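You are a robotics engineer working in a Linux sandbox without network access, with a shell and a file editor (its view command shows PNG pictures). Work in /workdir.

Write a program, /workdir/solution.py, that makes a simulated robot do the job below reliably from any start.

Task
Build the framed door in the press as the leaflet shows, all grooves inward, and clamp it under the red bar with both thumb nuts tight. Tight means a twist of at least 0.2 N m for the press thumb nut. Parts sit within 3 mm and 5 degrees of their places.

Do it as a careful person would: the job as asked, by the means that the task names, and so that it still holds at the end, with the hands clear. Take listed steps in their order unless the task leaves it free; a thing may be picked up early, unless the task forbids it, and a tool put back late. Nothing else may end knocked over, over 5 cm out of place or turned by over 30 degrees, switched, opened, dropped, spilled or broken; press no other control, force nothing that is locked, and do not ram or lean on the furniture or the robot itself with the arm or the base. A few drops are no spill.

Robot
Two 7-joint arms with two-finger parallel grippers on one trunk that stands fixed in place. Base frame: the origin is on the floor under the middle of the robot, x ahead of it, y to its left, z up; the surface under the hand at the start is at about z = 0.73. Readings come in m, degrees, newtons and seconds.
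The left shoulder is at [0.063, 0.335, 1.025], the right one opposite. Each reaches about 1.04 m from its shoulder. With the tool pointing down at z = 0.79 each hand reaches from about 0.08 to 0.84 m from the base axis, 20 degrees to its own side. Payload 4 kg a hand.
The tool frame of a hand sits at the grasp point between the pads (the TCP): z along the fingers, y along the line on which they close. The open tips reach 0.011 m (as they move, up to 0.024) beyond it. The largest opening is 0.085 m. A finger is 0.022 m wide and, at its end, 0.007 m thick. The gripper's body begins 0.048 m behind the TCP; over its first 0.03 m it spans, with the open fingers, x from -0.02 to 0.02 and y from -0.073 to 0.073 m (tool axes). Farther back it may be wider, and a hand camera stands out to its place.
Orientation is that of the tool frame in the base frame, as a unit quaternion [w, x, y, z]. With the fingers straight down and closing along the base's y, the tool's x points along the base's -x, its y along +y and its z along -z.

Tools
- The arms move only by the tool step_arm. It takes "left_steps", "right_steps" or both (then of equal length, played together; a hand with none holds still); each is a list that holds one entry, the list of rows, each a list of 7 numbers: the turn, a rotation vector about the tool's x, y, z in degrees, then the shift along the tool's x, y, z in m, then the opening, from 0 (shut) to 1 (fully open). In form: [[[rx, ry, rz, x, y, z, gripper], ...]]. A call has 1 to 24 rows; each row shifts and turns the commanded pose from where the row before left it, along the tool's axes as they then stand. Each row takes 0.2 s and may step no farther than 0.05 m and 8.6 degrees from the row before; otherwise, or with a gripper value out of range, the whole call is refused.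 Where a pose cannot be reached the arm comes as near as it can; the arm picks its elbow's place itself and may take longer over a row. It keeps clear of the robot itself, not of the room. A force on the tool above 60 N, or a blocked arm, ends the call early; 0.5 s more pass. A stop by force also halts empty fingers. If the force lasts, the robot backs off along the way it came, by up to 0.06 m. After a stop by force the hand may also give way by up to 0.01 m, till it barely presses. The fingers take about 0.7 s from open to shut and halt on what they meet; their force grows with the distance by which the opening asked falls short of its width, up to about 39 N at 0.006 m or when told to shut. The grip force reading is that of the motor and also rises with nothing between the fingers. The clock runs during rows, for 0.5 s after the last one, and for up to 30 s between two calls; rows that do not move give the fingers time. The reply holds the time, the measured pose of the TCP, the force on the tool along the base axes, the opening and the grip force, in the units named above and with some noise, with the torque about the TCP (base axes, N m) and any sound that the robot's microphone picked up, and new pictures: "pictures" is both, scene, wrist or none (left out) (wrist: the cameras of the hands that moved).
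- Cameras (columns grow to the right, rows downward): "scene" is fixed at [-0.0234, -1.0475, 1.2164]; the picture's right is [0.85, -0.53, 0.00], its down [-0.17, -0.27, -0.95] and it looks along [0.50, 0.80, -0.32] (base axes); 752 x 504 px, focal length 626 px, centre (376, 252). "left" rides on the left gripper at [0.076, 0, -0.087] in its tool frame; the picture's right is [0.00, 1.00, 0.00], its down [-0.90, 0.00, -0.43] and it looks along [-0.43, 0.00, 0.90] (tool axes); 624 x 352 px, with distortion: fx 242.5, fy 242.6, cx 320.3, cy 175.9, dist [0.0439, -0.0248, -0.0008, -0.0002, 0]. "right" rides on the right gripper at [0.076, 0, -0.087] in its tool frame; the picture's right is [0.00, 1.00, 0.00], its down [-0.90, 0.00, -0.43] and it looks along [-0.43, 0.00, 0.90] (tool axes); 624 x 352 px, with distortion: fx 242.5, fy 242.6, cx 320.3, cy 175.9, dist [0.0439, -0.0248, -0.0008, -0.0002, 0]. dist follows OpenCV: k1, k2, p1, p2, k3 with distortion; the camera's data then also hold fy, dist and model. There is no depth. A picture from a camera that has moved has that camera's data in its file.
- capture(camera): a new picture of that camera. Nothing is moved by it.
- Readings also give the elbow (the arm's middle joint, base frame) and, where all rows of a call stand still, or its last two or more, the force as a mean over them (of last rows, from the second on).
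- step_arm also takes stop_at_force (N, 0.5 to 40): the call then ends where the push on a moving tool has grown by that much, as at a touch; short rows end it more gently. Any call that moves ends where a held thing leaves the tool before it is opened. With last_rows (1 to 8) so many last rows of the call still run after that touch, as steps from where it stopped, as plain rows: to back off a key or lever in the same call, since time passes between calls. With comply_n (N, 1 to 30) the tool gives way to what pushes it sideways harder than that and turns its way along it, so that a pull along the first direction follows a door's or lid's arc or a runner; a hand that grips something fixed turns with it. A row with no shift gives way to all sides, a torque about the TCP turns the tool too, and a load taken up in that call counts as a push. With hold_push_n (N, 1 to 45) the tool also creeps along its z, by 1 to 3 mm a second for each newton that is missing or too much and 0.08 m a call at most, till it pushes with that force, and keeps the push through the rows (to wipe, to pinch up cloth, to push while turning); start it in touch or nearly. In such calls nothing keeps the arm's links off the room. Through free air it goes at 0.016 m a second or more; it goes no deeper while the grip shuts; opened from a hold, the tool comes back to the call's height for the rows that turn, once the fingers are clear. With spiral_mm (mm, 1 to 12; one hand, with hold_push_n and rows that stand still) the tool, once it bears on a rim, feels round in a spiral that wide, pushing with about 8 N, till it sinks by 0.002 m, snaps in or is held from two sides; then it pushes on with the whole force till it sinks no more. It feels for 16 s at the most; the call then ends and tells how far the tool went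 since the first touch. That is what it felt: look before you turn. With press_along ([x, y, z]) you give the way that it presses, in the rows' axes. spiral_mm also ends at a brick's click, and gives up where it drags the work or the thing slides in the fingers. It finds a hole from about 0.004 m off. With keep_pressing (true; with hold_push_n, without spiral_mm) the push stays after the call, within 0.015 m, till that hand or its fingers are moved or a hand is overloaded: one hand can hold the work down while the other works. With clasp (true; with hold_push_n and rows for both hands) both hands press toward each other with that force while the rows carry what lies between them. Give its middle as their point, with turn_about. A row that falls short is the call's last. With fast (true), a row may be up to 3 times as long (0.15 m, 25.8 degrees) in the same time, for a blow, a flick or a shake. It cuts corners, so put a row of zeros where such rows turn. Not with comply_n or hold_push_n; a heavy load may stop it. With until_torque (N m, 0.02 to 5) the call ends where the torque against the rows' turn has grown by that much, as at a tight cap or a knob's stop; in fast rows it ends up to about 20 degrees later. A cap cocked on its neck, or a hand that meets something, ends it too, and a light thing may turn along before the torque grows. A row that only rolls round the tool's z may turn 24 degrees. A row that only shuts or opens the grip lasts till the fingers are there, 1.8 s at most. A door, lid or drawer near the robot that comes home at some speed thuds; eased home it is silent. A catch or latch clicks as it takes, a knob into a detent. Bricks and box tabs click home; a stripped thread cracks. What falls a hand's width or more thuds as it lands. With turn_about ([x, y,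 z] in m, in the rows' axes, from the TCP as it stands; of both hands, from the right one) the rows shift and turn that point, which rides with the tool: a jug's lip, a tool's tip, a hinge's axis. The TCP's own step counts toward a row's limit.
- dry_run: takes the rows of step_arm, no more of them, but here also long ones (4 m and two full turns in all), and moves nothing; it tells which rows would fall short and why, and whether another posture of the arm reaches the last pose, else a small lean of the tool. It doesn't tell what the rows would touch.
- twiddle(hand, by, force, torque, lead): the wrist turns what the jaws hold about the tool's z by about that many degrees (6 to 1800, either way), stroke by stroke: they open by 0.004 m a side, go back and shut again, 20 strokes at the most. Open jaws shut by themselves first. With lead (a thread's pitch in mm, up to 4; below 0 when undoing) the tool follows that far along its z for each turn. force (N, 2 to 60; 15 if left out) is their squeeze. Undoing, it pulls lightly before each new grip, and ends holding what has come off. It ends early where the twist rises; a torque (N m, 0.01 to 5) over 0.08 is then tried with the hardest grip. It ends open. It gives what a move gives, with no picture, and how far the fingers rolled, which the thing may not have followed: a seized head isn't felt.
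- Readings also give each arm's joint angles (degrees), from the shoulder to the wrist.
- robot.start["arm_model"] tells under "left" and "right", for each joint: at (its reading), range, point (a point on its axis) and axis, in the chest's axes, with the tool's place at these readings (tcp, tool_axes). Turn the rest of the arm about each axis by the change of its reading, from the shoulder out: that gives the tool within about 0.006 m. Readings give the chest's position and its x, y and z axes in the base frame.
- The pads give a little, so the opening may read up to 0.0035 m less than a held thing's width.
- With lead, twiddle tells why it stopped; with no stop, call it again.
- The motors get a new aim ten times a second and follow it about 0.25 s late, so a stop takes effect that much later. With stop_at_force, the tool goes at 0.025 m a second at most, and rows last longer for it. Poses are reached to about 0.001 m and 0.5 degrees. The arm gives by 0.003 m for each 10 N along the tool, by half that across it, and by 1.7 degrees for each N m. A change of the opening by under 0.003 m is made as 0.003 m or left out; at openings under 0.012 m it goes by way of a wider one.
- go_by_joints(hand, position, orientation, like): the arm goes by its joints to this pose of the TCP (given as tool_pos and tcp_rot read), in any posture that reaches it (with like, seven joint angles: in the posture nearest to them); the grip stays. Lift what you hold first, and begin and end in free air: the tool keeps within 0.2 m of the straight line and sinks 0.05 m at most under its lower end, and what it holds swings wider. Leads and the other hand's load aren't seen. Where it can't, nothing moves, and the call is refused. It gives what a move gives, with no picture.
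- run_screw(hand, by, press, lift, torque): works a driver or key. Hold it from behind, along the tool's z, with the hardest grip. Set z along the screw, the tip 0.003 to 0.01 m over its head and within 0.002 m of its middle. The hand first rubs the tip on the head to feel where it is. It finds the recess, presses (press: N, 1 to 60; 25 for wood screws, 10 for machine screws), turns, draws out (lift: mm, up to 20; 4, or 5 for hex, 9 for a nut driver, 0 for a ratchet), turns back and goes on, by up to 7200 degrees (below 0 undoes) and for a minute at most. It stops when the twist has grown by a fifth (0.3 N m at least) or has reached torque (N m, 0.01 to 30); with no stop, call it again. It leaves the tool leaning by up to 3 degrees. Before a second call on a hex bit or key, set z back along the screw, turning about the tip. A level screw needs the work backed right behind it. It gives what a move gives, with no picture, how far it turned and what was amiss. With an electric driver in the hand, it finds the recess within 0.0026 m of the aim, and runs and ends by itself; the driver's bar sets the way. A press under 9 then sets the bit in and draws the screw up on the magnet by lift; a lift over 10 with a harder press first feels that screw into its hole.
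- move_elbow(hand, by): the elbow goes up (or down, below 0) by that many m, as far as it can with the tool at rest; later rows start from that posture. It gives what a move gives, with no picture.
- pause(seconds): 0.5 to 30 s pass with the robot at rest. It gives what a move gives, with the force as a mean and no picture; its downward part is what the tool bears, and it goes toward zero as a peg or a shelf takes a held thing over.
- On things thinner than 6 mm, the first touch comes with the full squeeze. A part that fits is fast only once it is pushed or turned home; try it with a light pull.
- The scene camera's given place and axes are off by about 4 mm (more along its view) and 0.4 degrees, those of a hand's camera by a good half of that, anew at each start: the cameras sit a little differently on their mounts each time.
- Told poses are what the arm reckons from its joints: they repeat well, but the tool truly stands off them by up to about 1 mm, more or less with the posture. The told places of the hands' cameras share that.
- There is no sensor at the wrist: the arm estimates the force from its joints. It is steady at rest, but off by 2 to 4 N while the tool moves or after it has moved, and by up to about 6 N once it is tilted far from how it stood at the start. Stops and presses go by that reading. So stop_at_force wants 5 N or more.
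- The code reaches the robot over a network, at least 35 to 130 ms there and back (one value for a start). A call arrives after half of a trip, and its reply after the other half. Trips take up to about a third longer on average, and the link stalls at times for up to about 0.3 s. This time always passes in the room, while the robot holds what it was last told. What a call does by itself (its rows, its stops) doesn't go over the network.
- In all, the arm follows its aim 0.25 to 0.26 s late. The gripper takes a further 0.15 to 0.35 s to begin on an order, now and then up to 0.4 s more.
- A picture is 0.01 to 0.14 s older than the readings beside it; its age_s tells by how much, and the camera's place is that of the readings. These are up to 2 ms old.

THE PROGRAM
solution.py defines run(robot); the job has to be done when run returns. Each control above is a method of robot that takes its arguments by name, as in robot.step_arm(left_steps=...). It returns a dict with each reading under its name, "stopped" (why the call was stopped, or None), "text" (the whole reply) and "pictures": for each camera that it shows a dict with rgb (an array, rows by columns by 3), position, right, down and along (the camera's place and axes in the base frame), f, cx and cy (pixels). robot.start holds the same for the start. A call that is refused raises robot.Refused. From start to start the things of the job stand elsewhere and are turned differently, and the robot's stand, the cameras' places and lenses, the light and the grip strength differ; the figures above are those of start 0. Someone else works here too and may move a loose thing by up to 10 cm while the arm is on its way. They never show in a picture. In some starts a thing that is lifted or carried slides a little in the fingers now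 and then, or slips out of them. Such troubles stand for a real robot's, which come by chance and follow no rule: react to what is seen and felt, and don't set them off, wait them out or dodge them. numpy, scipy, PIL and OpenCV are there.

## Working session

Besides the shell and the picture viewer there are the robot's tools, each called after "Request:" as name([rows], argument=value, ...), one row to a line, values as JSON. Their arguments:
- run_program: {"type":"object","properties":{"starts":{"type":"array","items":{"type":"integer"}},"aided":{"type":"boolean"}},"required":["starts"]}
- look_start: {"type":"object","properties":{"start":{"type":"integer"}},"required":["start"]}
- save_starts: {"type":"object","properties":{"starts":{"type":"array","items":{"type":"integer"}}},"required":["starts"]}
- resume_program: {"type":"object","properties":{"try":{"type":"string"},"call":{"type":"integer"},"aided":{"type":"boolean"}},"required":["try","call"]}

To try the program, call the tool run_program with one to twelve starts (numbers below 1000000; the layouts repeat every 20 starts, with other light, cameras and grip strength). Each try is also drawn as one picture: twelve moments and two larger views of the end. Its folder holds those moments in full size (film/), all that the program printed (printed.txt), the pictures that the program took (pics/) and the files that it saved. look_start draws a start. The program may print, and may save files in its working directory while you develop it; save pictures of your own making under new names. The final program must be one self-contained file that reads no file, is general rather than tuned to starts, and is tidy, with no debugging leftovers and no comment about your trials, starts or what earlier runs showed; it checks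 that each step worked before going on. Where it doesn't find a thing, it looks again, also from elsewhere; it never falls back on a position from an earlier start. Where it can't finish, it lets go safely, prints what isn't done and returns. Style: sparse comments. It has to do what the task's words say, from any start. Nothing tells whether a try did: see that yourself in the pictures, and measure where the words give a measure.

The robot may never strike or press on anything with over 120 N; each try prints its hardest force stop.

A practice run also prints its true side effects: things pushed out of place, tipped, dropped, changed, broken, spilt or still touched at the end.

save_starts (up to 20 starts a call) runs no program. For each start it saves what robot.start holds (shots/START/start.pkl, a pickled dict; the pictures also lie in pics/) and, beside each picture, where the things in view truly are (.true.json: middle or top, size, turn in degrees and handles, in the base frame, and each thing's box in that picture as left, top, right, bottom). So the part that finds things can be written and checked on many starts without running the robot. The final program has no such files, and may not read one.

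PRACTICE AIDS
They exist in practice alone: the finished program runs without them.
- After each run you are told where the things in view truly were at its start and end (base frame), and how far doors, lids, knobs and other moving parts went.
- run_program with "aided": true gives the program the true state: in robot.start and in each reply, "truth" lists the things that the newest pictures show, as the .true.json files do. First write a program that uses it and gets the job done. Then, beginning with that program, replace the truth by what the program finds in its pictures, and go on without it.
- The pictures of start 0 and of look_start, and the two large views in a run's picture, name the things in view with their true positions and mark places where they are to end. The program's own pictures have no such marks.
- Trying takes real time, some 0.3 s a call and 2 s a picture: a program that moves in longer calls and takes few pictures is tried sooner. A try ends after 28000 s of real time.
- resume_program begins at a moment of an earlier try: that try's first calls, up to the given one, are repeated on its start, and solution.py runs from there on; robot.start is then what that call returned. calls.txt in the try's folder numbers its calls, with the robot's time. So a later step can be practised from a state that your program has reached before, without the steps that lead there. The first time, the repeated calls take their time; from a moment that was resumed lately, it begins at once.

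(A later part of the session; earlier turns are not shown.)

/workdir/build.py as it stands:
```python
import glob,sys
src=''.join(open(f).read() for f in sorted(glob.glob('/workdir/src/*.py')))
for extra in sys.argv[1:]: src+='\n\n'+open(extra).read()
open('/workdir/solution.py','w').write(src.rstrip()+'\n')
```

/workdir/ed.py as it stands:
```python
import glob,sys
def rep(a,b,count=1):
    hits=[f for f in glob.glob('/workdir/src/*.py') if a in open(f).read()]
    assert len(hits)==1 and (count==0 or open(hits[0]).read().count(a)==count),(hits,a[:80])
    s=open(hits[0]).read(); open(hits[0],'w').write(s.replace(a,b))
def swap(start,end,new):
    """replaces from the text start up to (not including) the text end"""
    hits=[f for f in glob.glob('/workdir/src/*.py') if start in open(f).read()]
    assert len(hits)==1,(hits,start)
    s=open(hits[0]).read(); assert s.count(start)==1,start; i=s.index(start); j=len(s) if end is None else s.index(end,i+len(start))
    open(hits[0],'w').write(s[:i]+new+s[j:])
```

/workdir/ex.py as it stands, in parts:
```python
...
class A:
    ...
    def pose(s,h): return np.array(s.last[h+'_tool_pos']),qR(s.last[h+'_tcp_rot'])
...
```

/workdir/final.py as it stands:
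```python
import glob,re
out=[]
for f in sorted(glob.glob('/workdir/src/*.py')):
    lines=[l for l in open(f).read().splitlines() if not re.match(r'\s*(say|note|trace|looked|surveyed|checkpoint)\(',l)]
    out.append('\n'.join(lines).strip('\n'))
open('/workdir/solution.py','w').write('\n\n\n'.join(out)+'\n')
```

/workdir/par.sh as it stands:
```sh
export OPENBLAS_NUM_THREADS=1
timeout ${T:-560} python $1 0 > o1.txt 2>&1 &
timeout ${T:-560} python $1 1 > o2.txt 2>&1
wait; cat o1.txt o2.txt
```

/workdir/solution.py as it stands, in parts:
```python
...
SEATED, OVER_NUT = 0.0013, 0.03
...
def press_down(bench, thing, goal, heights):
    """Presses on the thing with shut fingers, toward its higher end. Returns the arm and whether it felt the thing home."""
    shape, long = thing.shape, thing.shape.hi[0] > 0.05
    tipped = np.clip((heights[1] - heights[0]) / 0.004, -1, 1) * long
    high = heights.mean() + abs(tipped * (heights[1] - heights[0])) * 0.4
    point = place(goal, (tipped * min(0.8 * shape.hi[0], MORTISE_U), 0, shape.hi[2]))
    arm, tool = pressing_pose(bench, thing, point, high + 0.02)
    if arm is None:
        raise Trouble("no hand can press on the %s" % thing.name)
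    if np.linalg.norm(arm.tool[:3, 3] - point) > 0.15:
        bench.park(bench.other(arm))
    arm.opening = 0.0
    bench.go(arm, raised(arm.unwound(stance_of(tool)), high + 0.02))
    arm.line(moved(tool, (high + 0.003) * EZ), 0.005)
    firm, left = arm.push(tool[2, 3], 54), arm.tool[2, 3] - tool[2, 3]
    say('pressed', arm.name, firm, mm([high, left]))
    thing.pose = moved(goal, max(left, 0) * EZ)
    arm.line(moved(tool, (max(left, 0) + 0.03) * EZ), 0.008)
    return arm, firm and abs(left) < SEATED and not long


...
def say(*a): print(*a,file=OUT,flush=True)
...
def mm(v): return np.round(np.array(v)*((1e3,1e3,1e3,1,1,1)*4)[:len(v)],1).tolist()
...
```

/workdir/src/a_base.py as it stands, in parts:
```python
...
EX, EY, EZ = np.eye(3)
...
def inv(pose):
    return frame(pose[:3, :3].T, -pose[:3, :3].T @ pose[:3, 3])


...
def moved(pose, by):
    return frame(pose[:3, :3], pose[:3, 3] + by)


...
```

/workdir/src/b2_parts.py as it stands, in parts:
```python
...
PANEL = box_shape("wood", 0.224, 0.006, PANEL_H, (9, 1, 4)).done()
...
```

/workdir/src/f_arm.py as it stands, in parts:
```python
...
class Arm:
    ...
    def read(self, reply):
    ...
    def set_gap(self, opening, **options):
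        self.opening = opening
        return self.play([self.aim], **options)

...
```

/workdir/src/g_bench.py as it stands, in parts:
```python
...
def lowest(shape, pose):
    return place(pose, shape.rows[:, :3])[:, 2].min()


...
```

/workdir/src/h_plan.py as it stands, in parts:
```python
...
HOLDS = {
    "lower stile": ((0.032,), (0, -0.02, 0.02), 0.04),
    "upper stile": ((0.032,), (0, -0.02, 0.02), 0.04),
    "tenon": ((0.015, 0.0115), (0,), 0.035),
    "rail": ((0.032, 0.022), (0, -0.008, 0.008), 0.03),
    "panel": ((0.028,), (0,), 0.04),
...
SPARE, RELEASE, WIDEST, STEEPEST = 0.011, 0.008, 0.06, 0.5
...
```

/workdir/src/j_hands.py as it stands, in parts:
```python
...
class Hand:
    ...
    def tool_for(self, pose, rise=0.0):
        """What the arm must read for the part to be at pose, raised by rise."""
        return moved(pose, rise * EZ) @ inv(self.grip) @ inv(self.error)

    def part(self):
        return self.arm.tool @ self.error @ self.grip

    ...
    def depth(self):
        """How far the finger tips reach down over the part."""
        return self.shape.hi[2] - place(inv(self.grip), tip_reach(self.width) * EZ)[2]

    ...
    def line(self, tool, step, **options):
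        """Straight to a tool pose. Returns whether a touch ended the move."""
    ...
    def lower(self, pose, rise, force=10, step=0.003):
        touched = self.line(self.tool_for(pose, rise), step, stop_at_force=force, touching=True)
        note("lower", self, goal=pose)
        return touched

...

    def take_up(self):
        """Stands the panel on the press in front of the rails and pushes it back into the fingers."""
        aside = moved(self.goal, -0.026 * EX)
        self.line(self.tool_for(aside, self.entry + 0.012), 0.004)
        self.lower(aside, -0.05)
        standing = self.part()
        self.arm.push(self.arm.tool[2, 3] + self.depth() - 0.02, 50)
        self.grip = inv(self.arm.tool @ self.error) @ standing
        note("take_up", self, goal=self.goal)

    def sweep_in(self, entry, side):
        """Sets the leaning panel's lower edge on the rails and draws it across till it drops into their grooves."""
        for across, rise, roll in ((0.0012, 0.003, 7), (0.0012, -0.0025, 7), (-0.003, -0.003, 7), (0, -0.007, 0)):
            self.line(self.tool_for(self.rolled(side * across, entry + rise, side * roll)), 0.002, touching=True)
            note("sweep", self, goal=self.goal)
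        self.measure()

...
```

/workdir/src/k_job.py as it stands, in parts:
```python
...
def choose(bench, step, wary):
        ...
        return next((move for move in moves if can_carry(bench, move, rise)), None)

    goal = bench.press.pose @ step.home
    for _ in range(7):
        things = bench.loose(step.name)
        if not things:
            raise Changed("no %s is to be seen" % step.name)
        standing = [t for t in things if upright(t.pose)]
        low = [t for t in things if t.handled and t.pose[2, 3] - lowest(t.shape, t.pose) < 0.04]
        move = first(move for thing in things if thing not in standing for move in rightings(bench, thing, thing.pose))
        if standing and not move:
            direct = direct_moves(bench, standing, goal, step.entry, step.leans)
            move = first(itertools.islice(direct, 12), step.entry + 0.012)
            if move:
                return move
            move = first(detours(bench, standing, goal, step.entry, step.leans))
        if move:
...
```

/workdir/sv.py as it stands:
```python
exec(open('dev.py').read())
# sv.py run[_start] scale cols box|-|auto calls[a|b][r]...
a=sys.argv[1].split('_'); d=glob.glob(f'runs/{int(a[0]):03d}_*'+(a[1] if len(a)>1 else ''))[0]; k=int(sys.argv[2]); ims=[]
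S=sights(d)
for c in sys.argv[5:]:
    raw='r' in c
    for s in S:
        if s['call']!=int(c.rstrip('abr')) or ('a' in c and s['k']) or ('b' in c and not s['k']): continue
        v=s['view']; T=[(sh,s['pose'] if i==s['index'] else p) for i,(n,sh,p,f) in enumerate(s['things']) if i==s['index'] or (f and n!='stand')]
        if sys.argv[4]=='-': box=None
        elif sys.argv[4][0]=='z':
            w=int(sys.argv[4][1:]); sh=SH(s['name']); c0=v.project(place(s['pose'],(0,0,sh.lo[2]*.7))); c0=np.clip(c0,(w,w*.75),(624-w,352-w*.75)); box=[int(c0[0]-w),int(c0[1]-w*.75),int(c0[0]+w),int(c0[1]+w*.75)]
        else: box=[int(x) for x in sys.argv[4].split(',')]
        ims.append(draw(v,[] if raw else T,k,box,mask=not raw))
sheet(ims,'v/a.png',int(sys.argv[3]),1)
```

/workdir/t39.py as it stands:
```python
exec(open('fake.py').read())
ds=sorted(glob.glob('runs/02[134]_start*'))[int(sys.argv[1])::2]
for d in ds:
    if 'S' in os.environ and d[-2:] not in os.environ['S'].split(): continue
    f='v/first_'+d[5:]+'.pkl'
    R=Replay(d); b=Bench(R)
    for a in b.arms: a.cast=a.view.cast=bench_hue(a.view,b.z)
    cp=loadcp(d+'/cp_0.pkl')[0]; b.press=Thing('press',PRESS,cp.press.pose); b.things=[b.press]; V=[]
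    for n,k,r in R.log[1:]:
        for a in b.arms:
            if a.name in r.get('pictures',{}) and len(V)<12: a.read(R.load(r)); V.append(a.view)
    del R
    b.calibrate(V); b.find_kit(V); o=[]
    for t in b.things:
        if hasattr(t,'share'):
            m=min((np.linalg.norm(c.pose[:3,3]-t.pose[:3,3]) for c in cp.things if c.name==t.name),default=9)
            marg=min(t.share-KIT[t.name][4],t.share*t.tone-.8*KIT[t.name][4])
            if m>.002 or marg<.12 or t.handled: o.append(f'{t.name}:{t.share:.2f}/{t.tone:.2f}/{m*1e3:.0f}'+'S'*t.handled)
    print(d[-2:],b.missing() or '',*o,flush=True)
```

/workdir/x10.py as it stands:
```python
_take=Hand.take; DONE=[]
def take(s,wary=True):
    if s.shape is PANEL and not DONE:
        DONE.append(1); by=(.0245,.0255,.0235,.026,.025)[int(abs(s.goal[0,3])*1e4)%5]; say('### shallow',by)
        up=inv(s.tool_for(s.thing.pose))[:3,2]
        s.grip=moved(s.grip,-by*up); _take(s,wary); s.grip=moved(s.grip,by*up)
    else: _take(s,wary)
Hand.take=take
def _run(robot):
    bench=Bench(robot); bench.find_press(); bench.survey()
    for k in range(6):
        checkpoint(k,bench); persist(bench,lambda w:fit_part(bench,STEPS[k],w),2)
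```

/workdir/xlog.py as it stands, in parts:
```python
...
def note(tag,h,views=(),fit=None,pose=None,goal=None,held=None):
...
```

```bash
cd /workdir && for s in 110 102 91 96; do echo "--- $s"; sed -n '/== panel/,$p' runs/037_start$s/notes.txt | grep -m1 -A11 " lower panel" | cut -c1-110; done;  echo; sed -n '/== panel/,$p' runs/037_start110/notes.txt | grep "sweep\|lower\|checked" | cut -c1-110; python sv.py 37_start110 1 3 - 210ar 227ar 235ar 210br 227br 235br
```

```text
--- 110
215 lower panel r off[-1.0 0.7 -11.5 0.3 -0.2 0] gap5.9 F[1.0 0 0] row 24
     [-0.3, 0.0, 16.0] [-1.4, -0.6, -6.0] [1, 0, 9] 
     [-1.1, -0.3, 16.0] [-2.5, -1.2, -12.0] [0, -1, 18] 
     [-1.1, -0.4, 15.9] [-3.3, -1.8, -18.0] [0, -1, 26] 
     [-0.4, -0.4, 13.9] [-4.1, -2.4, -24.0] [1, 0, 30] 
     [-2.3, -0.2, 7.3] [-5.2, -2.7, -30.0] [1, 1, 30] 
     [-2.1, -0.3, 1.9] [-5.0, -2.9, -36.0] [0, 1, 31] 
     [-2.2, -0.1, -3.8] [-5.2, -3.0, -42.0] [0, -1, 30] 
223 take_up panel r off[-1.0 -25.3 -11.5 0.3 -0.2 0] gap5.9 F[0 0 1.0] 
   wide [0.0, 0.0, 0.0, 0.0, -0.6, 0.0] 0.81 0.81 0.343 0.342
227 measure panel r 17/32 118/134 v[0 -0.9 -0.1 0.1 -0.4 0.3]
230 sweep panel r off[-0.7 6.2 110.1 -6.1 0 0.1] gap5.9 F[1.0 1.0 -1.0] 
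--- 102
197 lower panel r off[1.4 -1.1 -13.0 -0.2 0.1 -0.2] gap5.6 F[-1.0 0 1.0] row 24
     [-1.4, -0.1, 18.3] [-1.2, -0.9, -6.0] [0, -1, 12] 
     [-0.5, -0.3, 18.4] [-1.5, -1.9, -12.0] [0, -2, 21] 
     [-0.4, -0.3, 18.3] [-2.3, -3.1, -18.0] [-1, -3, 29] 
     [-0.4, -0.5, 18.2] [-3.4, -4.5, -24.0] [-1, -2, 39] 
     [0.5, -0.6, 18.1] [-4.2, -5.4, -28.6] [0, -2, 47] 
     [0.3, -0.6, 18.0] [-4.9, -5.8, -30.6] [0, -2, 50] 
204 take_up panel r off[1.4 24.9 -13.0 -0.2 0.1 -0.2] gap6.0 F[0 0 3.0] 
   wide [0.0, 0.0, 0.0, 0.0, 0.0, 0.0] 0.78 0.78 0.332 0.332
208 measure panel r 37/39 133/179 v[0.3 -0.4 0.1 0 0 0.2]
213 lower panel r off[2.5 0.2 -13.7 0.1 -0.3 0.1] gap6.0 F[0 -1.0 2.0] row 24
     [-1.2, -0.3, 18.5] [-1.2, -0.9, -6.0] [-1, -1, 12] 
--- 91
203 lower panel r off[0.9 4.5 -37.7 0.8 0 -0.1] gap5.3 F[0 0 0] row 9 
     [1.2, 0.1, 17.6] [-1.4, -0.4, -6.0] [1, 0, 8] 
     [1.2, 0.1, 17.5] [-3.3, -0.8, -12.0] [2, 2, 14] 
     [2.4, 0.0, 17.4] [-5.0, -0.9, -18.0] [3, 1, 22] 
     [3.0, 0.1, 17.1] [-7.0, -1.2, -24.0] [5, 0, 29] 
     [3.7, 0.0, 16.8] [-9.1, -1.8, -30.0] [6, 0, 38] 
     [4.7, 0.1, 16.3] [-10.7, -2.2, -34.7] [9, 3, 42] 
     [5.4, 0.1, 16.2] [-12.0, -1.7, -37.8] [11, 2, 45] 
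     [5.9, -0.3, 16.3] [-12.9, -1.5, -39.8] [1, 0, 2] stopped in row 2 (right hand): the arm was blocked; the 
TROUBLE 212 the panel slipped out of the fingers
   unwind right [ 19.  30.  21.  49. -11. 103. -92.]
   stray panel (array([ 0.606, -0.182,  0.802]), array([ 0.  , -0.27,  0.96]), np.float64(0.89), np.int64(1260
--- 96
202 lower panel r off[0.5 0.2 -13.0 -0.1 0.2 -0.2] gap5.5 F[0 2.0 0] row 24
     [-0.2, -0.1, 18.9] [-1.2, -0.9, -6.0] [0, 0, 10] 
     [-0.5, -0.3, 18.8] [-2.4, -2.2, -12.0] [0, 2, 21] 
     [-0.4, -0.4, 18.7] [-3.4, -3.0, -18.0] [-1, -1, 28] 
     [-1.0, -0.4, 18.6] [-4.6, -4.4, -24.0] [0, -2, 38] 
     [-0.4, -0.9, 18.5] [-5.0, -5.9, -29.0] [0, -3, 46] 
     [-2.5, -1.5, 7.8] [-5.3, -6.9, -31.0] [0, 5, 33] 
     [-2.2, -1.6, 1.3] [-5.0, -6.2, -37.0] [0, 3, 31] 
     [-2.1, -1.7, -5.0] [-4.8, -5.9, -43.0] [0, 1, 31] 
211 take_up panel r off[0.5 26.2 -13.0 -0.1 0.2 -0.2] gap5.9 F[-1.0 2.0 0] 
   wide [1.4, 0.0, -1.4, 0.0, 0.0, 0.0] 0.76 0.76 0.34 0.341
215 measure panel r 27/28 115/160 v[1.5 -0.1 -0.9 -0.1 -0.5 -0.3]

215 lower panel r off[-1.0 0.7 -11.5 0.3 -0.2 0] gap5.9 F[1.0 0 0] row 24
230 sweep panel r off[-0.7 6.2 110.1 -6.1 0 0.1] gap5.9 F[1.0 1.0 -1.0] 
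231 sweep panel r off[-0.5 4.3 107.3 -6.2 -0.1 0.1] gap5.9 F[1.0 1.0 4.0] 
232 sweep panel r off[0.5 7.2 107.4 -6.2 0.1 0.1] gap5.9 F[-1.0 1.0 7.0] 
233 sweep panel r off[0.3 -0.6 107.8 0.9 0.2 0.1] gap5.9 F[0 0 10] 
245 sweep panel r off[-0.3 -6.3 110.1 7.5 0.1 0.1] gap5.9 F[1.0 0 0] 
246 sweep panel r off[-0.5 -6.3 105.2 7.3 0.2 0.1] gap5.9 F[1.0 0 0] 
247 sweep panel r off[-0.4 -10.4 105.1 7.5 0.4 0.1] gap5.9 F[2.0 1.0 0] 
248 sweep panel r off[0.2 0.2 102.1 0.3 0.3 0.3] gap5.9 F[0 0 3.0] 
256 sweep panel r off[-0.1 4.9 109.8 -5.6 -0.1 0.2] gap5.9 F[0 0 1.0] 
257 sweep panel r off[-0.1 5.3 106.4 -5.6 0.3 0.4] gap5.9 F[0 0 3.0] 
258 sweep panel r off[0.1 8.0 106.1 -5.7 0.3 0.4] gap5.9 F[0 -1.0 4.0] 
259 sweep panel r off[0.8 -0.8 101.9 1.5 0.3 0.2] gap5.9 F[1.0 -1.0 4.0] 
267 sweep panel r off[0.7 -6.1 110.6 8.0 0.1 0] gap5.9 F[1.0 0 0] 
268 sweep panel r off[0.3 -6.3 105.3 8.0 0.1 0] gap5.9 F[1.0 2.0 1.0] 
269 sweep panel r off[0.6 -10.7 105.1 8.1 0.2 0] gap5.9 F[2.0 1.0 0] 
270 sweep panel r off[0.7 -0.6 100.6 1.0 0.1 0] gap5.9 F[0 0 0] 
274 lower panel r off[-0.4 0.5 0.2 1.3 -0.6 0] gap5.9 F[1.0 -1.0 6.0] 
278 checked panel r 52/68 64/77 v[0.3 0 -1.9 0.3 -0.2 -0.2]
```

View /workdir/v/a.png

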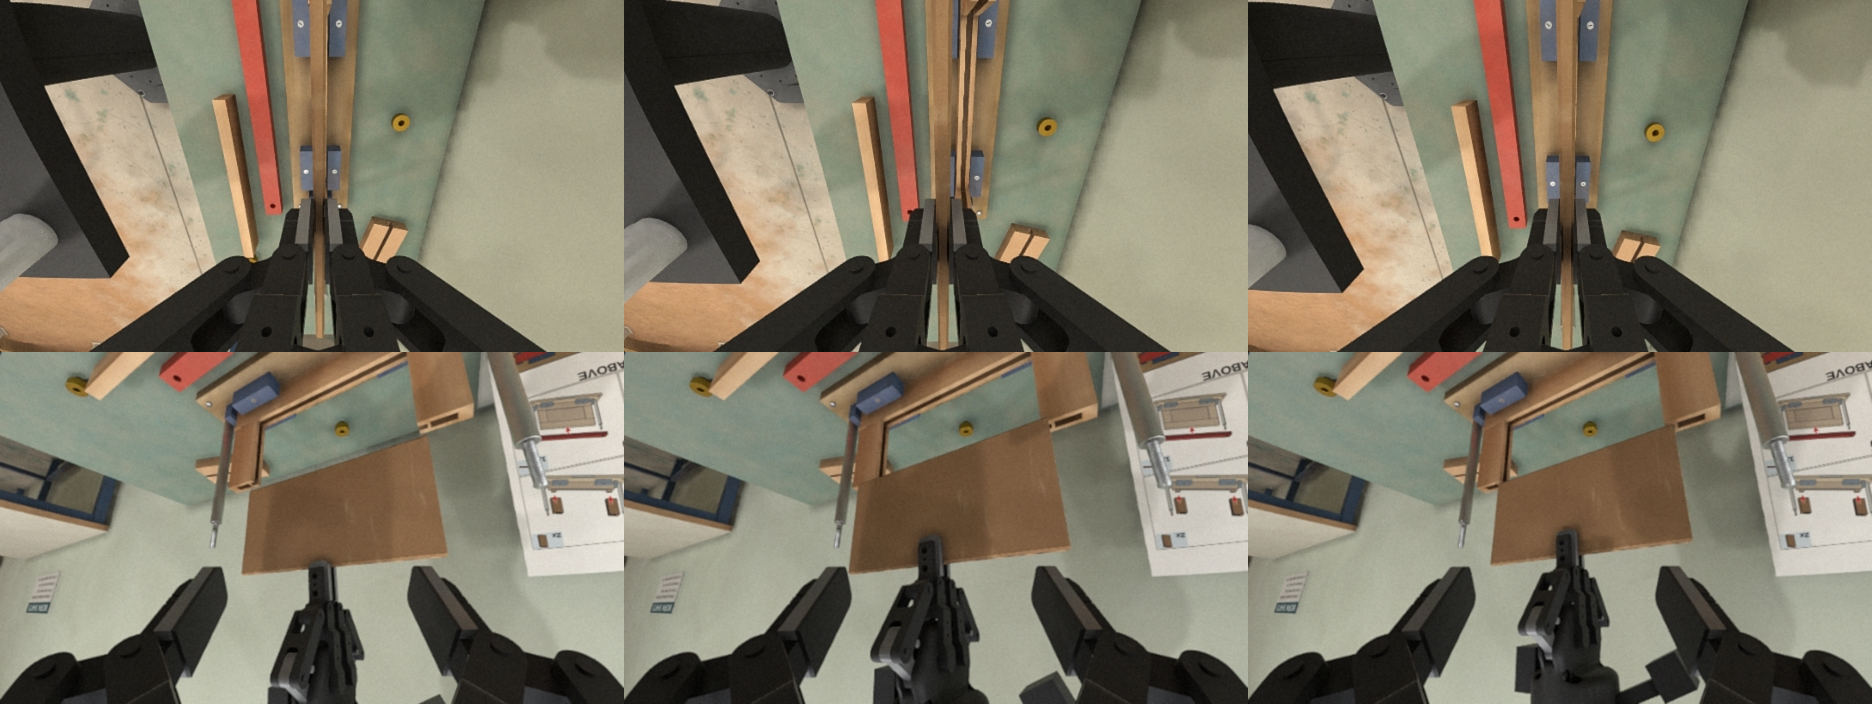

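```bash
cd /workdir && python - <<'E'
exec(open('ed.py').read())
swap('    def take_up(self):','    def sweep_in(','''    def take_up(self):
        """Stands the panel on the press in front of the rails, and slides the loosened fingers down over it."""
        arm, aside = self.arm, moved(self.goal, -0.024 * EX)
        self.line(self.tool_for(aside, self.entry + 0.012), 0.004)
        self.lower(aside, -0.05)
        self.thing.pose, arm.load, arm.opening = self.part(), None, self.width + RELEASE
        self.line(moved(arm.aim, (self.depth() - HOLDS["panel"][0][0]) * EZ), 0.002, touching=True)
        self.grip, arm.load = inv(arm.tool @ self.error) @ self.thing.pose, self
        arm.set_gap(0.0, touching=True)
        note("take_up", self, goal=self.goal)

''')
rep('''if t.handled and t.pose[2, 3] - lowest(t.shape, t.pose) < 0.04]''','''if t.handled and t.shape is not PANEL and t.pose[2, 3] - lowest(t.shape, t.pose) < 0.04]''')
E
sed -i 's/by=(.0245,.0255,.0235,.026,.025)/by=(.025,.0255,.025,.026,.026)/' x10.py; python build.py xlog.py x10.py; for d in runs/030_* runs/024_*; do echo -n "$(( $(grep -c sweep $d/notes.txt) / 4 )) "; done
```

```text
1 1 1 2 1 1 1 1 1 1 1 1 1 1 1 1 2 1 1 1 1 1 1 1 
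```

Request:
run_program(starts=[110,102,91,96,97,99], aided=true)

```text
start 110: the program ran to its end; ended at 614 s after 325 calls; force stops 0; side effects: none; picture: runs/038_start110/film.png
truly, at the start (base frame, m): door stile middle [0.439, 0.106, 0.752], turned -90.0 degrees; door stile middle [0.493, -0.218, 0.752], turned -90.0 degrees; door rail middle [0.52, 0.285, 0.78], turned -22.0 degrees; door rail middle [0.537, 0.423, 0.78], turned 20.0 degrees; loose tenon middle [0.608, 0.341, 0.755], turned -94.0 degrees; loose tenon middle [0.604, 0.289, 0.755], turned -94.0 degrees; loose tenon middle [0.6, 0.237, 0.755], turned -94.0 degrees; loose tenon middle [0.596, 0.185, 0.755], turned -94.0 degrees; centre panel middle [0.751, -0.384, 0.793], turned -105.0 degrees; clamp bar middle [0.542, -0.084, 0.741], turned -89.0 degrees; press thumb nut middle [0.759, -0.109, 0.739], turned 11.0 degrees; press thumb nut middle [0.483, -0.414, 0.739], turned -53.0 degrees
truly, at the end (base frame, m): door stile middle [0.633, -0.08, 0.77], turned 90.0 degrees; door stile middle [0.493, -0.218, 0.752], turned -90.0 degrees; door rail middle [0.633, -0.208, 0.843], turned 90.0 degrees; door rail middle [0.633, 0.048, 0.843], turned -90.0 degrees; loose tenon middle [0.608, 0.341, 0.755], turned -94.0 degrees; loose tenon middle [0.604, 0.289, 0.755], turned -94.0 degrees; centre panel middle [0.633, -0.08, 0.842], turned 90.0 degrees; clamp bar middle [0.542, -0.084, 0.741], turned -89.0 degrees; press thumb nut middle [0.759, -0.109, 0.739], turned 11.0 degrees; press thumb nut middle [0.483, -0.414, 0.739], turned -53.0 degrees; panel holder middle [0.751, -0.384, 0.742], turned -105.0 degrees; rail holder middle [0.626, 0.261, 0.739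], turned -94.0 degrees; leaflet middle [0.773, 0.317, 0.875], turned -91.0 degrees
the lower right tenon stays 9 mm too high

start 102: the program ran to its end; ended at 531 s after 259 calls; force stops 0; side effects: none; picture: runs/038_start102/film.png
truly, at the start (base frame, m): door stile middle [0.301, 0.142, 0.752], turned -89.0 degrees; door stile middle [0.28, -0.196, 0.752], turned -90.0 degrees; door rail middle [0.348, 0.284, 0.78], turned -56.0 degrees; door rail middle [0.513, 0.34, 0.78], turned 92.0 degrees; loose tenon middle [0.414, 0.383, 0.755], turned -90.0 degrees; loose tenon middle [0.414, 0.331, 0.755], turned -90.0 degrees; loose tenon middle [0.414, 0.279, 0.755], turned -90.0 degrees; loose tenon middle [0.414, 0.227, 0.755], turned -90.0 degrees; centre panel middle [0.583, -0.35, 0.793], turned -87.0 degrees; clamp bar middle [0.361, -0.067, 0.741], turned -92.0 degrees; press thumb nut middle [0.294, -0.442, 0.739], turned -26.0 degrees; press thumb nut middle [0.45, -0.282, 0.739], turned -92.0 degrees; leaflet middle [0.622, 0.365, 0.875], turned -90.0 degrees; rail holder middle [0.438, 0.305, 0.739], turned -90.0 degrees
truly, at the end (base frame, m): door stile middle [0.483, -0.03, 0.77], turned -90.0 degrees; door stile middle [0.28, -0.196, 0.752], turned -90.0 degrees; door rail middle [0.483, -0.157, 0.843], turned 90.0 degrees; door rail middle [0.484, 0.098, 0.843], turned -90.0 degrees; loose tenon middle [0.414, 0.383, 0.755], turned -90.0 degrees; loose tenon middle [0.414, 0.279, 0.755], turned -90.0 degrees; centre panel middle [0.484, -0.03, 0.842], turned -90.0 degrees; clamp bar middle [0.361, -0.067, 0.741], turned -92.0 degrees; press thumb nut middle [0.294, -0.442, 0.739], turned -26.0 degrees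; press thumb nut middle [0.45, -0.282, 0.739], turned -92.0 degrees; panel holder middle [0.582, -0.35, 0.742], turned -87.0 degrees; rail holder middle [0.438, 0.305, 0.739], turned -90.0 degrees; leaflet middle [0.622, 0.365, 0.875], turned -90.0 degrees
the rail slipped out of the fingers

start 91: the program ran to its end; ended at 436 s after 220 calls; force stops 0; side effects: none; picture: runs/038_start91/film.png
truly, at the start (base frame, m): door stile middle [0.446, -0.021, 0.752], turned 85.0 degrees; door stile middle [0.445, -0.337, 0.752], turned -94.0 degrees; door rail middle [0.491, 0.189, 0.78], turned 67.0 degrees; door rail middle [0.654, 0.302, 0.78], turned -98.0 degrees; loose tenon middle [0.569, 0.219, 0.755], turned -90.0 degrees; loose tenon middle [0.57, 0.167, 0.755], turned -90.0 degrees; loose tenon middle [0.57, 0.115, 0.755], turned -90.0 degrees; loose tenon middle [0.57, 0.063, 0.755], turned -90.0 degrees; centre panel middle [0.716, -0.537, 0.793], turned -52.0 degrees; clamp bar middle [0.526, -0.256, 0.741], turned -84.0 degrees; press thumb nut middle [0.538, -0.581, 0.739], turned 70.0 degrees; press thumb nut middle [0.612, -0.617, 0.739], turned -177.0 degrees
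truly, at the end (base frame, m): door stile middle [0.633, -0.18, 0.77], turned -90.0 degrees; door stile middle [0.445, -0.337, 0.752], turned -94.0 degrees; door rail middle [0.633, -0.308, 0.843], turned 90.0 degrees; door rail middle [0.633, -0.053, 0.843], turned -91.0 degrees; loose tenon middle [0.569, 0.219, 0.755], turned -90.0 degrees; loose tenon middle [0.57, 0.115, 0.755], turned -90.0 degrees; centre panel middle [0.633, -0.179, 0.842], turned 90.0 degrees; clamp bar middle [0.526, -0.256, 0.741], turned -84.0 degrees; press thumb nut middle [0.538, -0.581, 0.739], turned 70.0 degrees; press thumb nut middle [0.612, -0.617, 0.739], turned -177.0 degrees; leaflet middle [0.769, 0.155, 0.875], turned -88.0 degrees; rail holder middle [0.594, 0.141, 0.739], turned -90.0 degrees; panel holder middle [0.716, -0.537, 0.742], turned -52.0 degrees

start 96: the program ran to its end; ended at 427 s after 222 calls; force stops 0; side effects: none; picture: runs/038_start96/film.png
truly, at the start (base frame, m): door stile middle [0.311, 0.161, 0.752], turned -90.0 degrees; door stile middle [0.299, -0.202, 0.752], turned -93.0 degrees; door rail middle [0.323, 0.468, 0.78], turned 83.0 degrees; door rail middle [0.432, 0.478, 0.78], turned -130.0 degrees; loose tenon middle [0.388, 0.378, 0.755], turned -90.0 degrees; loose tenon middle [0.389, 0.326, 0.755], turned -90.0 degrees; loose tenon middle [0.389, 0.274, 0.755], turned -90.0 degrees; loose tenon middle [0.389, 0.222, 0.755], turned -90.0 degrees; centre panel middle [0.537, -0.371, 0.793], turned -88.0 degrees; clamp bar middle [0.368, -0.05, 0.741], turned -94.0 degrees; press thumb nut middle [0.349, -0.281, 0.739], turned 103.0 degrees; press thumb nut middle [0.363, -0.451, 0.739], turned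 -67.0 degrees; leaflet middle [0.608, 0.355, 0.875], turned -85.0 degrees; rail holder middle [0.413, 0.3, 0.739], turned -90.0 degrees
truly, at the end (base frame, m): door stile middle [0.483, -0.03, 0.77], turned -90.0 degrees; door stile middle [0.299, -0.202, 0.752], turned -93.0 degrees; door rail middle [0.484, -0.157, 0.843], turned 90.0 degrees; door rail middle [0.483, 0.098, 0.843], turned -90.0 degrees; loose tenon middle [0.388, 0.378, 0.755], turned -90.0 degrees; loose tenon middle [0.389, 0.326, 0.755], turned -90.0 degrees; centre panel middle [0.483, -0.029, 0.842], turned -90.0 degrees; clamp bar middle [0.368, -0.05, 0.741], turned -94.0 degrees; press thumb nut middle [0.349, -0.281, 0.739], turned 103.0 degrees; press thumb nut middle [0.363, -0.451, 0.739], turned -67.0 degrees; rail holder middle [0.413, 0.3, 0.739], turned -90.0 degrees; panel holder middle [0.537, -0.371, 0.742], turned -88.0 degrees; leaflet middle [0.608, 0.355, 0.875], turned -85.0 degrees

start 97: the program ran to its end; ended at 495 s after 247 calls; force stops 0; side effects: none; picture: runs/038_start97/film.png
truly, at the start (base frame, m): door stile middle [0.299, 0.157, 0.752], turned -92.0 degrees; door stile middle [0.287, -0.178, 0.752], turned -89.0 degrees; door rail middle [0.435, 0.508, 0.78], turned 31.0 degrees; door rail middle [0.345, 0.312, 0.78], turned 94.0 degrees; loose tenon middle [0.434, 0.4, 0.755], turned -92.0 degrees; loose tenon middle [0.433, 0.348, 0.755], turned -92.0 degrees; loose tenon middle [0.431, 0.296, 0.755], turned -92.0 degrees; loose tenon middle [0.429, 0.244, 0.755], turned -92.0 degrees; centre panel middle [0.397, -0.378, 0.793], turned -88.0 degrees; clamp bar middle [0.368, -0.008, 0.741], turned -94.0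 degrees; press thumb nut middle [0.331, -0.339, 0.739], turned -92.0 degrees; press thumb nut middle [0.61, -0.219, 0.739], turned -12.0 degrees; leaflet middle [0.615, 0.306, 0.875], turned -86.0 degrees
truly, at the end (base frame, m): door stile middle [0.483, -0.03, 0.77], turned 90.0 degrees; door stile middle [0.287, -0.178, 0.752], turned -89.0 degrees; door rail middle [0.483, 0.097, 0.843], turned -90.0 degrees; door rail middle [0.483, -0.158, 0.843], turned 91.0 degrees; loose tenon middle [0.43, 0.295, 0.755], turned -91.0 degrees; loose tenon middle [0.429, 0.243, 0.755], turned -91.0 degrees; centre panel middle [0.483, -0.031, 0.842], turned -90.0 degrees; clamp bar middle [0.368, -0.008, 0.741], turned -94.0 degrees; press thumb nut middle [0.331, -0.339, 0.739], turned -92.0 degrees; press thumb nut middle [0.61, -0.219, 0.739], turned -12.0 degrees; leaflet middle [0.615, 0.306, 0.875], turned -86.0 degrees; rail holder middle [0.455, 0.321, 0.739], turned -91.0 degrees; panel holder middle [0.397, -0.378, 0.742], turned -88.0 degrees
the fingers missed the panel

start 99: the program ran to its end; ended at 483 s after 244 calls; force stops 0; side effects: none; picture: runs/038_start99/film.png
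truly, at the start (base frame, m): door stile middle [0.396, 0.027, 0.752], turned -86.0 degrees; door stile middle [0.407, -0.295, 0.752], turned -88.0 degrees; door rail middle [0.657, -0.041, 0.78], turned 147.0 degrees; door rail middle [0.614, 0.179, 0.78], turned -153.0 degrees; loose tenon middle [0.457, 0.299, 0.755], turned -89.0 degrees; loose tenon middle [0.458, 0.247, 0.755], turned -89.0 degrees; loose tenon middle [0.459, 0.195, 0.755], turned -89.0 degrees; loose tenon middle [0.46, 0.143, 0.755], turned -89.0 degrees; centre panel middle [0.686, -0.439, 0.793], turned -93.0 degrees; clamp bar middle [0.486, -0.231, 0.741], turned -92.0 degrees; press thumb nut middle [0.53, -0.493, 0.739], turned 11.0 degrees; press thumb nut middle [0.447, -0.499, 0.739], turned 67.0 degrees; rail holder middle [0.482, 0.221, 0.739], turned -89.0 degrees; leaflet middle [0.722, 0.265, 0.875], turned -90.0 degrees
truly, at the end (base frame, m): door stile middle [0.583, -0.13, 0.77], turned -90.0 degrees; door stile middle [0.407, -0.295, 0.752], turned -88.0 degrees; door rail middle [0.583, -0.003, 0.843], turned -91.0 degrees; door rail middle [0.583, -0.258, 0.843], turned 91.0 degrees; loose tenon middle [0.456, 0.299, 0.755], turned -89.0 degrees; loose tenon middle [0.457, 0.247, 0.755], turned -89.0 degrees; centre panel middle [0.582, -0.131, 0.842], turned 90.0 degrees; clamp bar middle [0.486, -0.231, 0.741], turned -92.0 degrees; press thumb nut middle [0.53, -0.493, 0.739], turned 11.0 degrees; press thumb nut middle [0.447, -0.499, 0.739], turned 67.0 degrees; panel holder middle [0.685, -0.439, 0.742], turned -93.0 degrees; rail holder middle [0.482, 0.221, 0.739], turned -89.0 degrees; leaflet middle [0.722, 0.265, 0.875], turned -90.0 degrees
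the fingers missed the panel
```

```bash
cd /workdir; for s in 110 102 91 96 97 99; do echo "--- $s $(grep calibrated runs/038_start$s/notes.txt) sweeps $(( $(grep -c sweep runs/038_start$s/notes.txt) / 4 ))"; sed -n '/== panel/,$p' runs/038_start$s/notes.txt | grep -A1 "take_up\|###" | cut -c1-110; done; sed -n '/== lower right tenon/,/== lower left/p' runs/038_start110/notes.txt | cut -c1-130 | head -90
```

```text
--- 110 calibrated [np.float64(0.89)] sweeps 1
### shallow 0.025
283 hover panel r d[0.6 0.2 0 0 0 -0.5] 55/68
--
304 take_up panel r off[-0.7 -23.4 -12.0 0 -0.1 -0.2] gap5.9 F[1.0 0 2.0] 
   wide [1.4, 0.0, 11.2, 0.0, -0.6, 0.0] 0.4 0.68 0.163 0.349
--- 102 calibrated [np.float64(0.87)] sweeps 1
### shallow 0.0255
   unwind left [  0.  11.  38.  77.  -7.  94. 127.]
--
241 take_up panel r off[1.7 22.4 -13.1 0 -0.2 -0.2] gap6.0 F[-1.0 -1.0 1.0] 
   wide [0.0, 0.0, 0.0, 0.0, 0.0, 0.0] 0.67 0.67 0.316 0.316
--- 91 calibrated [np.float64(0.9)] sweeps 1
### shallow 0.025
181 hover panel r d[0.2 0.3 0 0 0 0.5] 58/70
--
202 take_up panel r off[1.4 -21.6 -11.4 0.3 -0.1 -0.1] gap6.1 F[0 0 0] 
   wide [0.0, 0.0, 0.0, 0.0, 0.0, 0.0] 0.84 0.84 0.378 0.378
--- 96 calibrated [np.float64(0.87)] sweeps 1
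### shallow 0.0255
   unwind left [-59.  14. -41.  75.   9.  95. 110.]
--
204 take_up panel r off[1.5 24.0 -13.6 0.2 0.1 -0.2] gap5.9 F[0 1.0 0] 
   wide [1.4, 0.0, 1.4, 0.0, 0.0, 0.0] 0.75 0.75 0.331 0.332
--- 97 calibrated [np.float64(0.89)] sweeps 1
### shallow 0.025
187 hover panel r d[0.1 1.2 0 0 0 0.1] 39/70
--- 99 calibrated [np.float64(0.84)] sweeps 1
### shallow 0.026
177 hover panel r d[-0.1 -0.9 0 0 0 0.4] 59/68
== lower right tenon left [450.  27.]
61 hover tenon l d[0.5 -0.1 -0.1 0 0 -0.1] 68/105
64 shut tenon l gap8.2 F[1.0 -1.0 -1.0] 
   wide [0.0, 0.0, 1.4, 0.0, 0.0, 0.0] 0.77 0.79 0.272 0.273
72 measure tenon l 34/48 59/73 v[0.2 -0.1 0.7 0 0 -0.1]
75 lower tenon l off[0 -0.6 14.5 0.1 0 0.1] gap8.2 F[1.0 0 1.0] row 7 
     [-0.5, 0.3, 14.3] [-1.1, 1.0, -6.0] [2, -2, 6] 
     [-0.5, 0.3, 14.0] [-1.4, 1.1, -10.5] [1, 0, 11] 
     [-0.6, 0.5, 12.1] [-1.6, 1.2, -13.0] [-1, 0, 11] 
     [-0.7, 0.5, 11.9] [-2.1, 1.5, -15.4] [-1, 2, 13] 
     [-0.8, 0.5, 11.9] [-2.6, 2.0, -17.4] [0, 1, 14] 
     [-0.8, 0.6, 11.9] [-2.7, 2.3, -19.4] [-1, 2, 16] 
82 seat tenon l off[0.1 -0.3 11.9 0 0.1 0.1] gap8.2 F[0 -2.0 3.0] 
   wide [0.0, 0.0, 0.7, 0.0, 0.0, 0.0] 0.85 0.85 0.303 0.303
86 checked tenon l 83/111 98/102 v[-0.1 0.4 12.8 -0.7 0 -2.5]
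     [-0.7, 0.4, 12.7] [-1.1, 1.0, -6.0] [1, -2, 3] 
     [-0.3, 0.4, 12.5] [-1.5, 1.7, -12.0] [0, 0, 10] 
     [0.2, 0.1, 12.3] [-2.2, 2.7, -18.0] [0, 0, 14] 
     [0.2, 0.2, 12.2] [-3.3, 3.9, -24.0] [2, 0, 19] 
     [0.4, 1.1, 9.7] [-4.0, 5.1, -30.0] [2, 0, 23] 
     [0.6, 1.2, 9.6] [-4.8, 5.8, -36.0] [1, 1, 29] 
     [1.7, 0.8, 9.2] [-5.9, 6.6, -42.0] [0, -1, 2] stopped in row 2 (left hand): the arm was blocked; the commanded pose is now th
pressed left False [12.8, 9.3]
   wide [0.0, 0.0, 0.5, 0.0, 0.0, 0.0] 0.7 0.7 0.251 0.251
100 checked tenon l 61/107 82/98 v[0 -0.5 9.5 1.4 0.4 -0.8]
     [-0.4, 0.7, 9.2] [-1.1, 1.0, -6.0] [2, -1, 4] 
     [-0.4, 0.8, 9.0] [-1.7, 1.5, -12.0] [2, 0, 9] 
     [-0.6, 0.9, 8.8] [-2.3, 2.2, -18.0] [0, 0, 15] 
     [-0.6, 0.9, 8.7] [-3.3, 3.0, -24.0] [-1, 2, 19] 
     [-0.7, 0.8, 8.7] [-4.5, 4.2, -30.0] [-2, 3, 25] 
     [-1.1, 0.9, 8.6] [-5.8, 5.7, -36.0] [-2, 2, 30] 
     [-0.7, 0.4, 9.2] [-6.8, 7.0, -42.0] [1, 1, 1] stopped in row 2 (left hand): the arm was blocked; the commanded pose is now th
pressed left False [9.5, 8.9]
   wide [0.0, 0.0, 0.9, 0.0, 0.0, 0.0] 0.78 0.78 0.279 0.278
114 checked tenon l 75/107 84/98 v[-0.1 -1.0 9.0 3.8 -0.2 0.5]
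     [0.1, 0.7, 9.2] [-1.1, 1.0, -6.0] [2, 0, 4] 
     [0.0, 0.7, 9.0] [-2.1, 1.9, -12.0] [2, 0, 10] 
     [-0.1, 0.8, 8.9] [-3.1, 2.8, -18.0] [0, 1, 16] 
     [-0.3, 1.0, 8.8] [-4.5, 3.9, -24.0] [1, 1, 19] 
     [-0.3, 1.0, 8.7] [-5.5, 4.9, -30.0] [0, 2, 25] 
     [-0.6, 1.5, 8.4] [-6.7, 6.1, -36.0] [2, 1, 30] 
     [0.3, 0.9, 8.9] [-7.5, 6.7, -42.0] [0, -1, 2] stopped in row 2 (left hand): the arm was blocked; the commanded pose is now th
pressed left False [9.1, 8.8]
   wide [0.0, 0.0, 1.0, 0.0, 0.0, 0.0] 0.78 0.78 0.278 0.278
128 checked tenon l 86/118 81/96 v[-0.2 -1.0 8.9 3.0 -0.2 0]
     [-0.3, 0.3, 8.9] [-1.1, 1.0, -6.0] [2, -1, 4] 
     [-0.4, 0.5, 8.7] [-1.5, 1.9, -12.0] [1, 1, 10] 
     [0.0, 0.6, 8.6] [-2.2, 3.0, -18.0] [0, 1, 14] 
     [-0.7, 0.7, 8.4] [-3.3, 4.1, -24.0] [1, 0, 20] 
     [0.0, 0.7, 8.4] [-3.9, 5.0, -30.0] [-1, 3, 27] 
     [-0.7, 0.9, 8.4] [-5.3, 6.6, -36.0] [-2, 4, 30] 
     [-0.1, 0.6, 8.7] [-6.4, 8.4, -42.0] [0, 0, 2] stopped in row 2 (left hand): the arm was blocked; the commanded pose is now th
pressed left False [8.9, 8.8]
   wide [0.0, 0.0, 1.0, 0.0, 0.0, 0.0] 0.75 0.75 0.279 0.279
142 checked tenon l 76/107 77/96 v[-0.2 -1.1 8.8 2.9 -0.5 0.9]
TROUBLE 142 the lower right tenon stays 9 mm too high
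   unwind left [-58.  14. -38.  75.   8.  94. 111.]
   stray tenon (array([ 0.634, -0.207,  0.801]), array([-0.02,  0.08, -1.  ]), np.float64(0.71), np.int64(460), np.float32(1.0))
174 survey missing []
   wide [0.0, 0.0, 0.9, 0.0, 0.0, 0.0] 0.81 0.8 0.309 0.309
177 checked tenon r 90/96 49/76 v[0.2 0.8 9.1 -2.0 0.4 0.9]
     [-0.7, -0.1, 8.6] [-1.5, -0.3, -6.0] [0, 0, 6] 
     [-0.5, -0.1, 8.4] [-2.5, -0.4, -12.0] [-2, -1, 14] 
     [-1.1, -0.2, 8.1] [-4.1, -0.7, -18.0] [-2, -1, 22] 
     [-1.1, -0.1, 7.9] [-5.3, -1.1, -24.0] [-2, -2, 30] 
     [-1.2, 0.0, 7.7] [-6.7, -1.7, -30.0] [-4, -2, 38] 
     [-2.6, 0.7, -0.5] [-8.5, -2.3, -36.0] [-2, 1, 36] 
     [-2.6, 0.7, -0.6] [-8.9, -2.8, -42.0] [-4, 0, 44] 
pressed right True [9.1, 0.3]
cp 2 call 189
== lower left tenon left [270.  11.]
```

```bash
cd /workdir && grep -n "def span" -A4 src/e_space*; python - <<'E'
exec(open('ed.py').read())
rep('''    say('pressed', arm.name, firm, mm([high, left]))
''','''    say('pressed', arm.name, firm, mm([high, left]))
    if left > SEATED and not firm:
        arm.shunned.append(arm.stance)
''')
E
python final.py && python unused.py solution.py; wc -l solution.py; diff final_035.py solution.py; sed -i 's/02\[134\]_start\*/02[4]_start*/' t39.py; T=500 bash par.sh t39.py
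```

```text
24:def span(a, b):
25-    return np.linalg.norm((b - a) * STANCE_SCALE, axis=-1)
26-
27-
28-def between(a, b):
unused run
undefined []
2229 lines; >130: 0 >120: 39 max 126
2229 solution.py
544a545,551
> def absent(view, shape, pose, others, least):
>     """Whether the view shows most of a thing's place, and less than that much of its colour there."""
>     spots, others = place(pose, shape.spots), [*others, *view.screens]
>     shown = view.shows(view.project(spots)) & ~hidden(view.pose[:3, 3], spots, others)
>     return shown.mean() > 0.5 and tone_share([view], shape, pose, others) < least
> 
> 
1202c1209
<         self.z, self.calibrated = 0.73, False
---
>         self.z, self.calibrated, self.rng = 0.73, False, np.random.default_rng(0)
1309,1310c1316
<         x, y = self.press.pose[:2, 3]
<         rng, views = np.random.default_rng(variant), []
---
>         (x, y), views = self.press.pose[:2, 3], []
1316c1322
<                 stance += rng.uniform(-1, 1, 5) * (0.08, 0.1, 0, 0, 8)
---
>                 stance += self.rng.uniform(-1, 1, 5) * (0.08, 0.1, 0, 0, 8)
1348,1349c1354,1355
<         def sights(x):
<             pose = moved(self.press.pose @ turn(EZ, x[3]), x[:3])
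---
>         def sights(start, x):
>             pose = moved(start @ turn(EZ, x[3]), x[:3])
1353,1354c1359,1365
<         fit = adjust(sights, [0.004, 0.004, 0.001, 1] + ([0.003] * 3 + [0.3] * 3 + [0.0007] * 3) * 2, (5, 3, 2, 1.5, 1.5))
<         if fit.share < 0.55:
---
>         leeway, fits = [0.004, 0.004, 0.004, 1] + ([0.003] * 3 + [0.3] * 3 + [0.0007] * 3) * 2, []
>         for start in (moved(self.press.pose, 0.007 * way) for way in (0 * EZ, EX, -EX, EY, -EY, EZ, -EZ)):
>             fits.append((adjust(lambda x: sights(start, x), leeway, (12, 12, 9, 9, 7, 6, 5, 4, 3, 3, 2, 2, 1.5, 1.5)), start))
>             if fits[-1][0].share > 0.8:
>                 break
>         fit, start = max(fits, key=lambda found: found[0].share)
>         if fit.share < 0.6:
1356c1367
<         for view, camera, _, pose in sights(fit.values):
---
>         for view, camera, _, pose in sights(start, fit.values):
1446,1447d1456
<             spots, others = place(thing.pose, thing.shape.spots), [*self.solids(thing), *view.screens]
<             shown = view.shows(view.project(spots)) & ~hidden(view.pose[:3, 3], spots, others)
1449c1458
<             if not thing.fixed and near and shown.mean() > 0.5 and tone_share([view], thing.shape, thing.pose, others) < 0.3:
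---
>             if not thing.fixed and near and absent(view, thing.shape, thing.pose, self.solids(thing), 0.3):
1780a1790,1797
>     def depth(self):
>         """How far the finger tips reach down over the part."""
>         return self.shape.hi[2] - place(inv(self.grip), tip_reach(self.width) * EZ)[2]
> 
>     def dangles(self):
>         """Whether the panel has slid so far that it can swing from the finger tips."""
>         return self.shape is PANEL and self.depth() < 0.012
> 
1859a1877,1886
>     def take_up(self):
>         """Stands the panel on the press in front of the rails, and slides the loosened fingers down over it."""
>         arm, aside = self.arm, moved(self.goal, -0.024 * EX)
>         self.line(self.tool_for(aside, self.entry + 0.012), 0.004)
>         self.lower(aside, -0.05)
>         self.thing.pose, arm.load, arm.opening = self.part(), None, self.width + RELEASE
>         self.line(moved(arm.aim, (self.depth() - HOLDS["panel"][0][0]) * EZ), 0.002, touching=True)
>         self.grip, arm.load = inv(arm.tool @ self.error) @ self.thing.pose, self
>         arm.set_gap(0.0, touching=True)
> 
1906c1933,1935
<             if self.enter(step, self.goal @ shift(*nudge), (-1) ** attempt):
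---
>             if self.dangles():
>                 self.take_up()
>             elif self.enter(step, self.goal @ shift(*nudge), (-1) ** attempt) and not self.dangles():
2008c2037
<         low = [t for t in things if t.handled and t.pose[2, 3] - lowest(t.shape, t.pose) < 0.04]
---
>         low = [t for t in things if t.handled and t.shape is not PANEL and t.pose[2, 3] - lowest(t.shape, t.pose) < 0.04]
2039c2068,2069
<     if fit.share < 0.4 or np.hypot(*off[:2]) > 0.007 + 0.2 * abs(off[2]):
---
>     unseen = fit.share < 0.5 or absent(sighting.views[1], thing.shape, fit.pose, bench.solids(thing), 0.55)
>     if unseen or np.hypot(*off[:2]) > 0.007 + 0.2 * abs(off[2]):
2059a2090,2091
>     if left > SEATED and not firm:
>         arm.shunned.append(arm.stance)
66  rail:0.77/1.00/1 tenon:0.72/1.00/1
68 
70  nut:0.95/0.86/411
72 
74 
76 
67 
69 
71 
73  leaflet:0.91/0.99/8
75  leaflet:0.92/1.00/3 panel:0.72/1.00/0
77 
```

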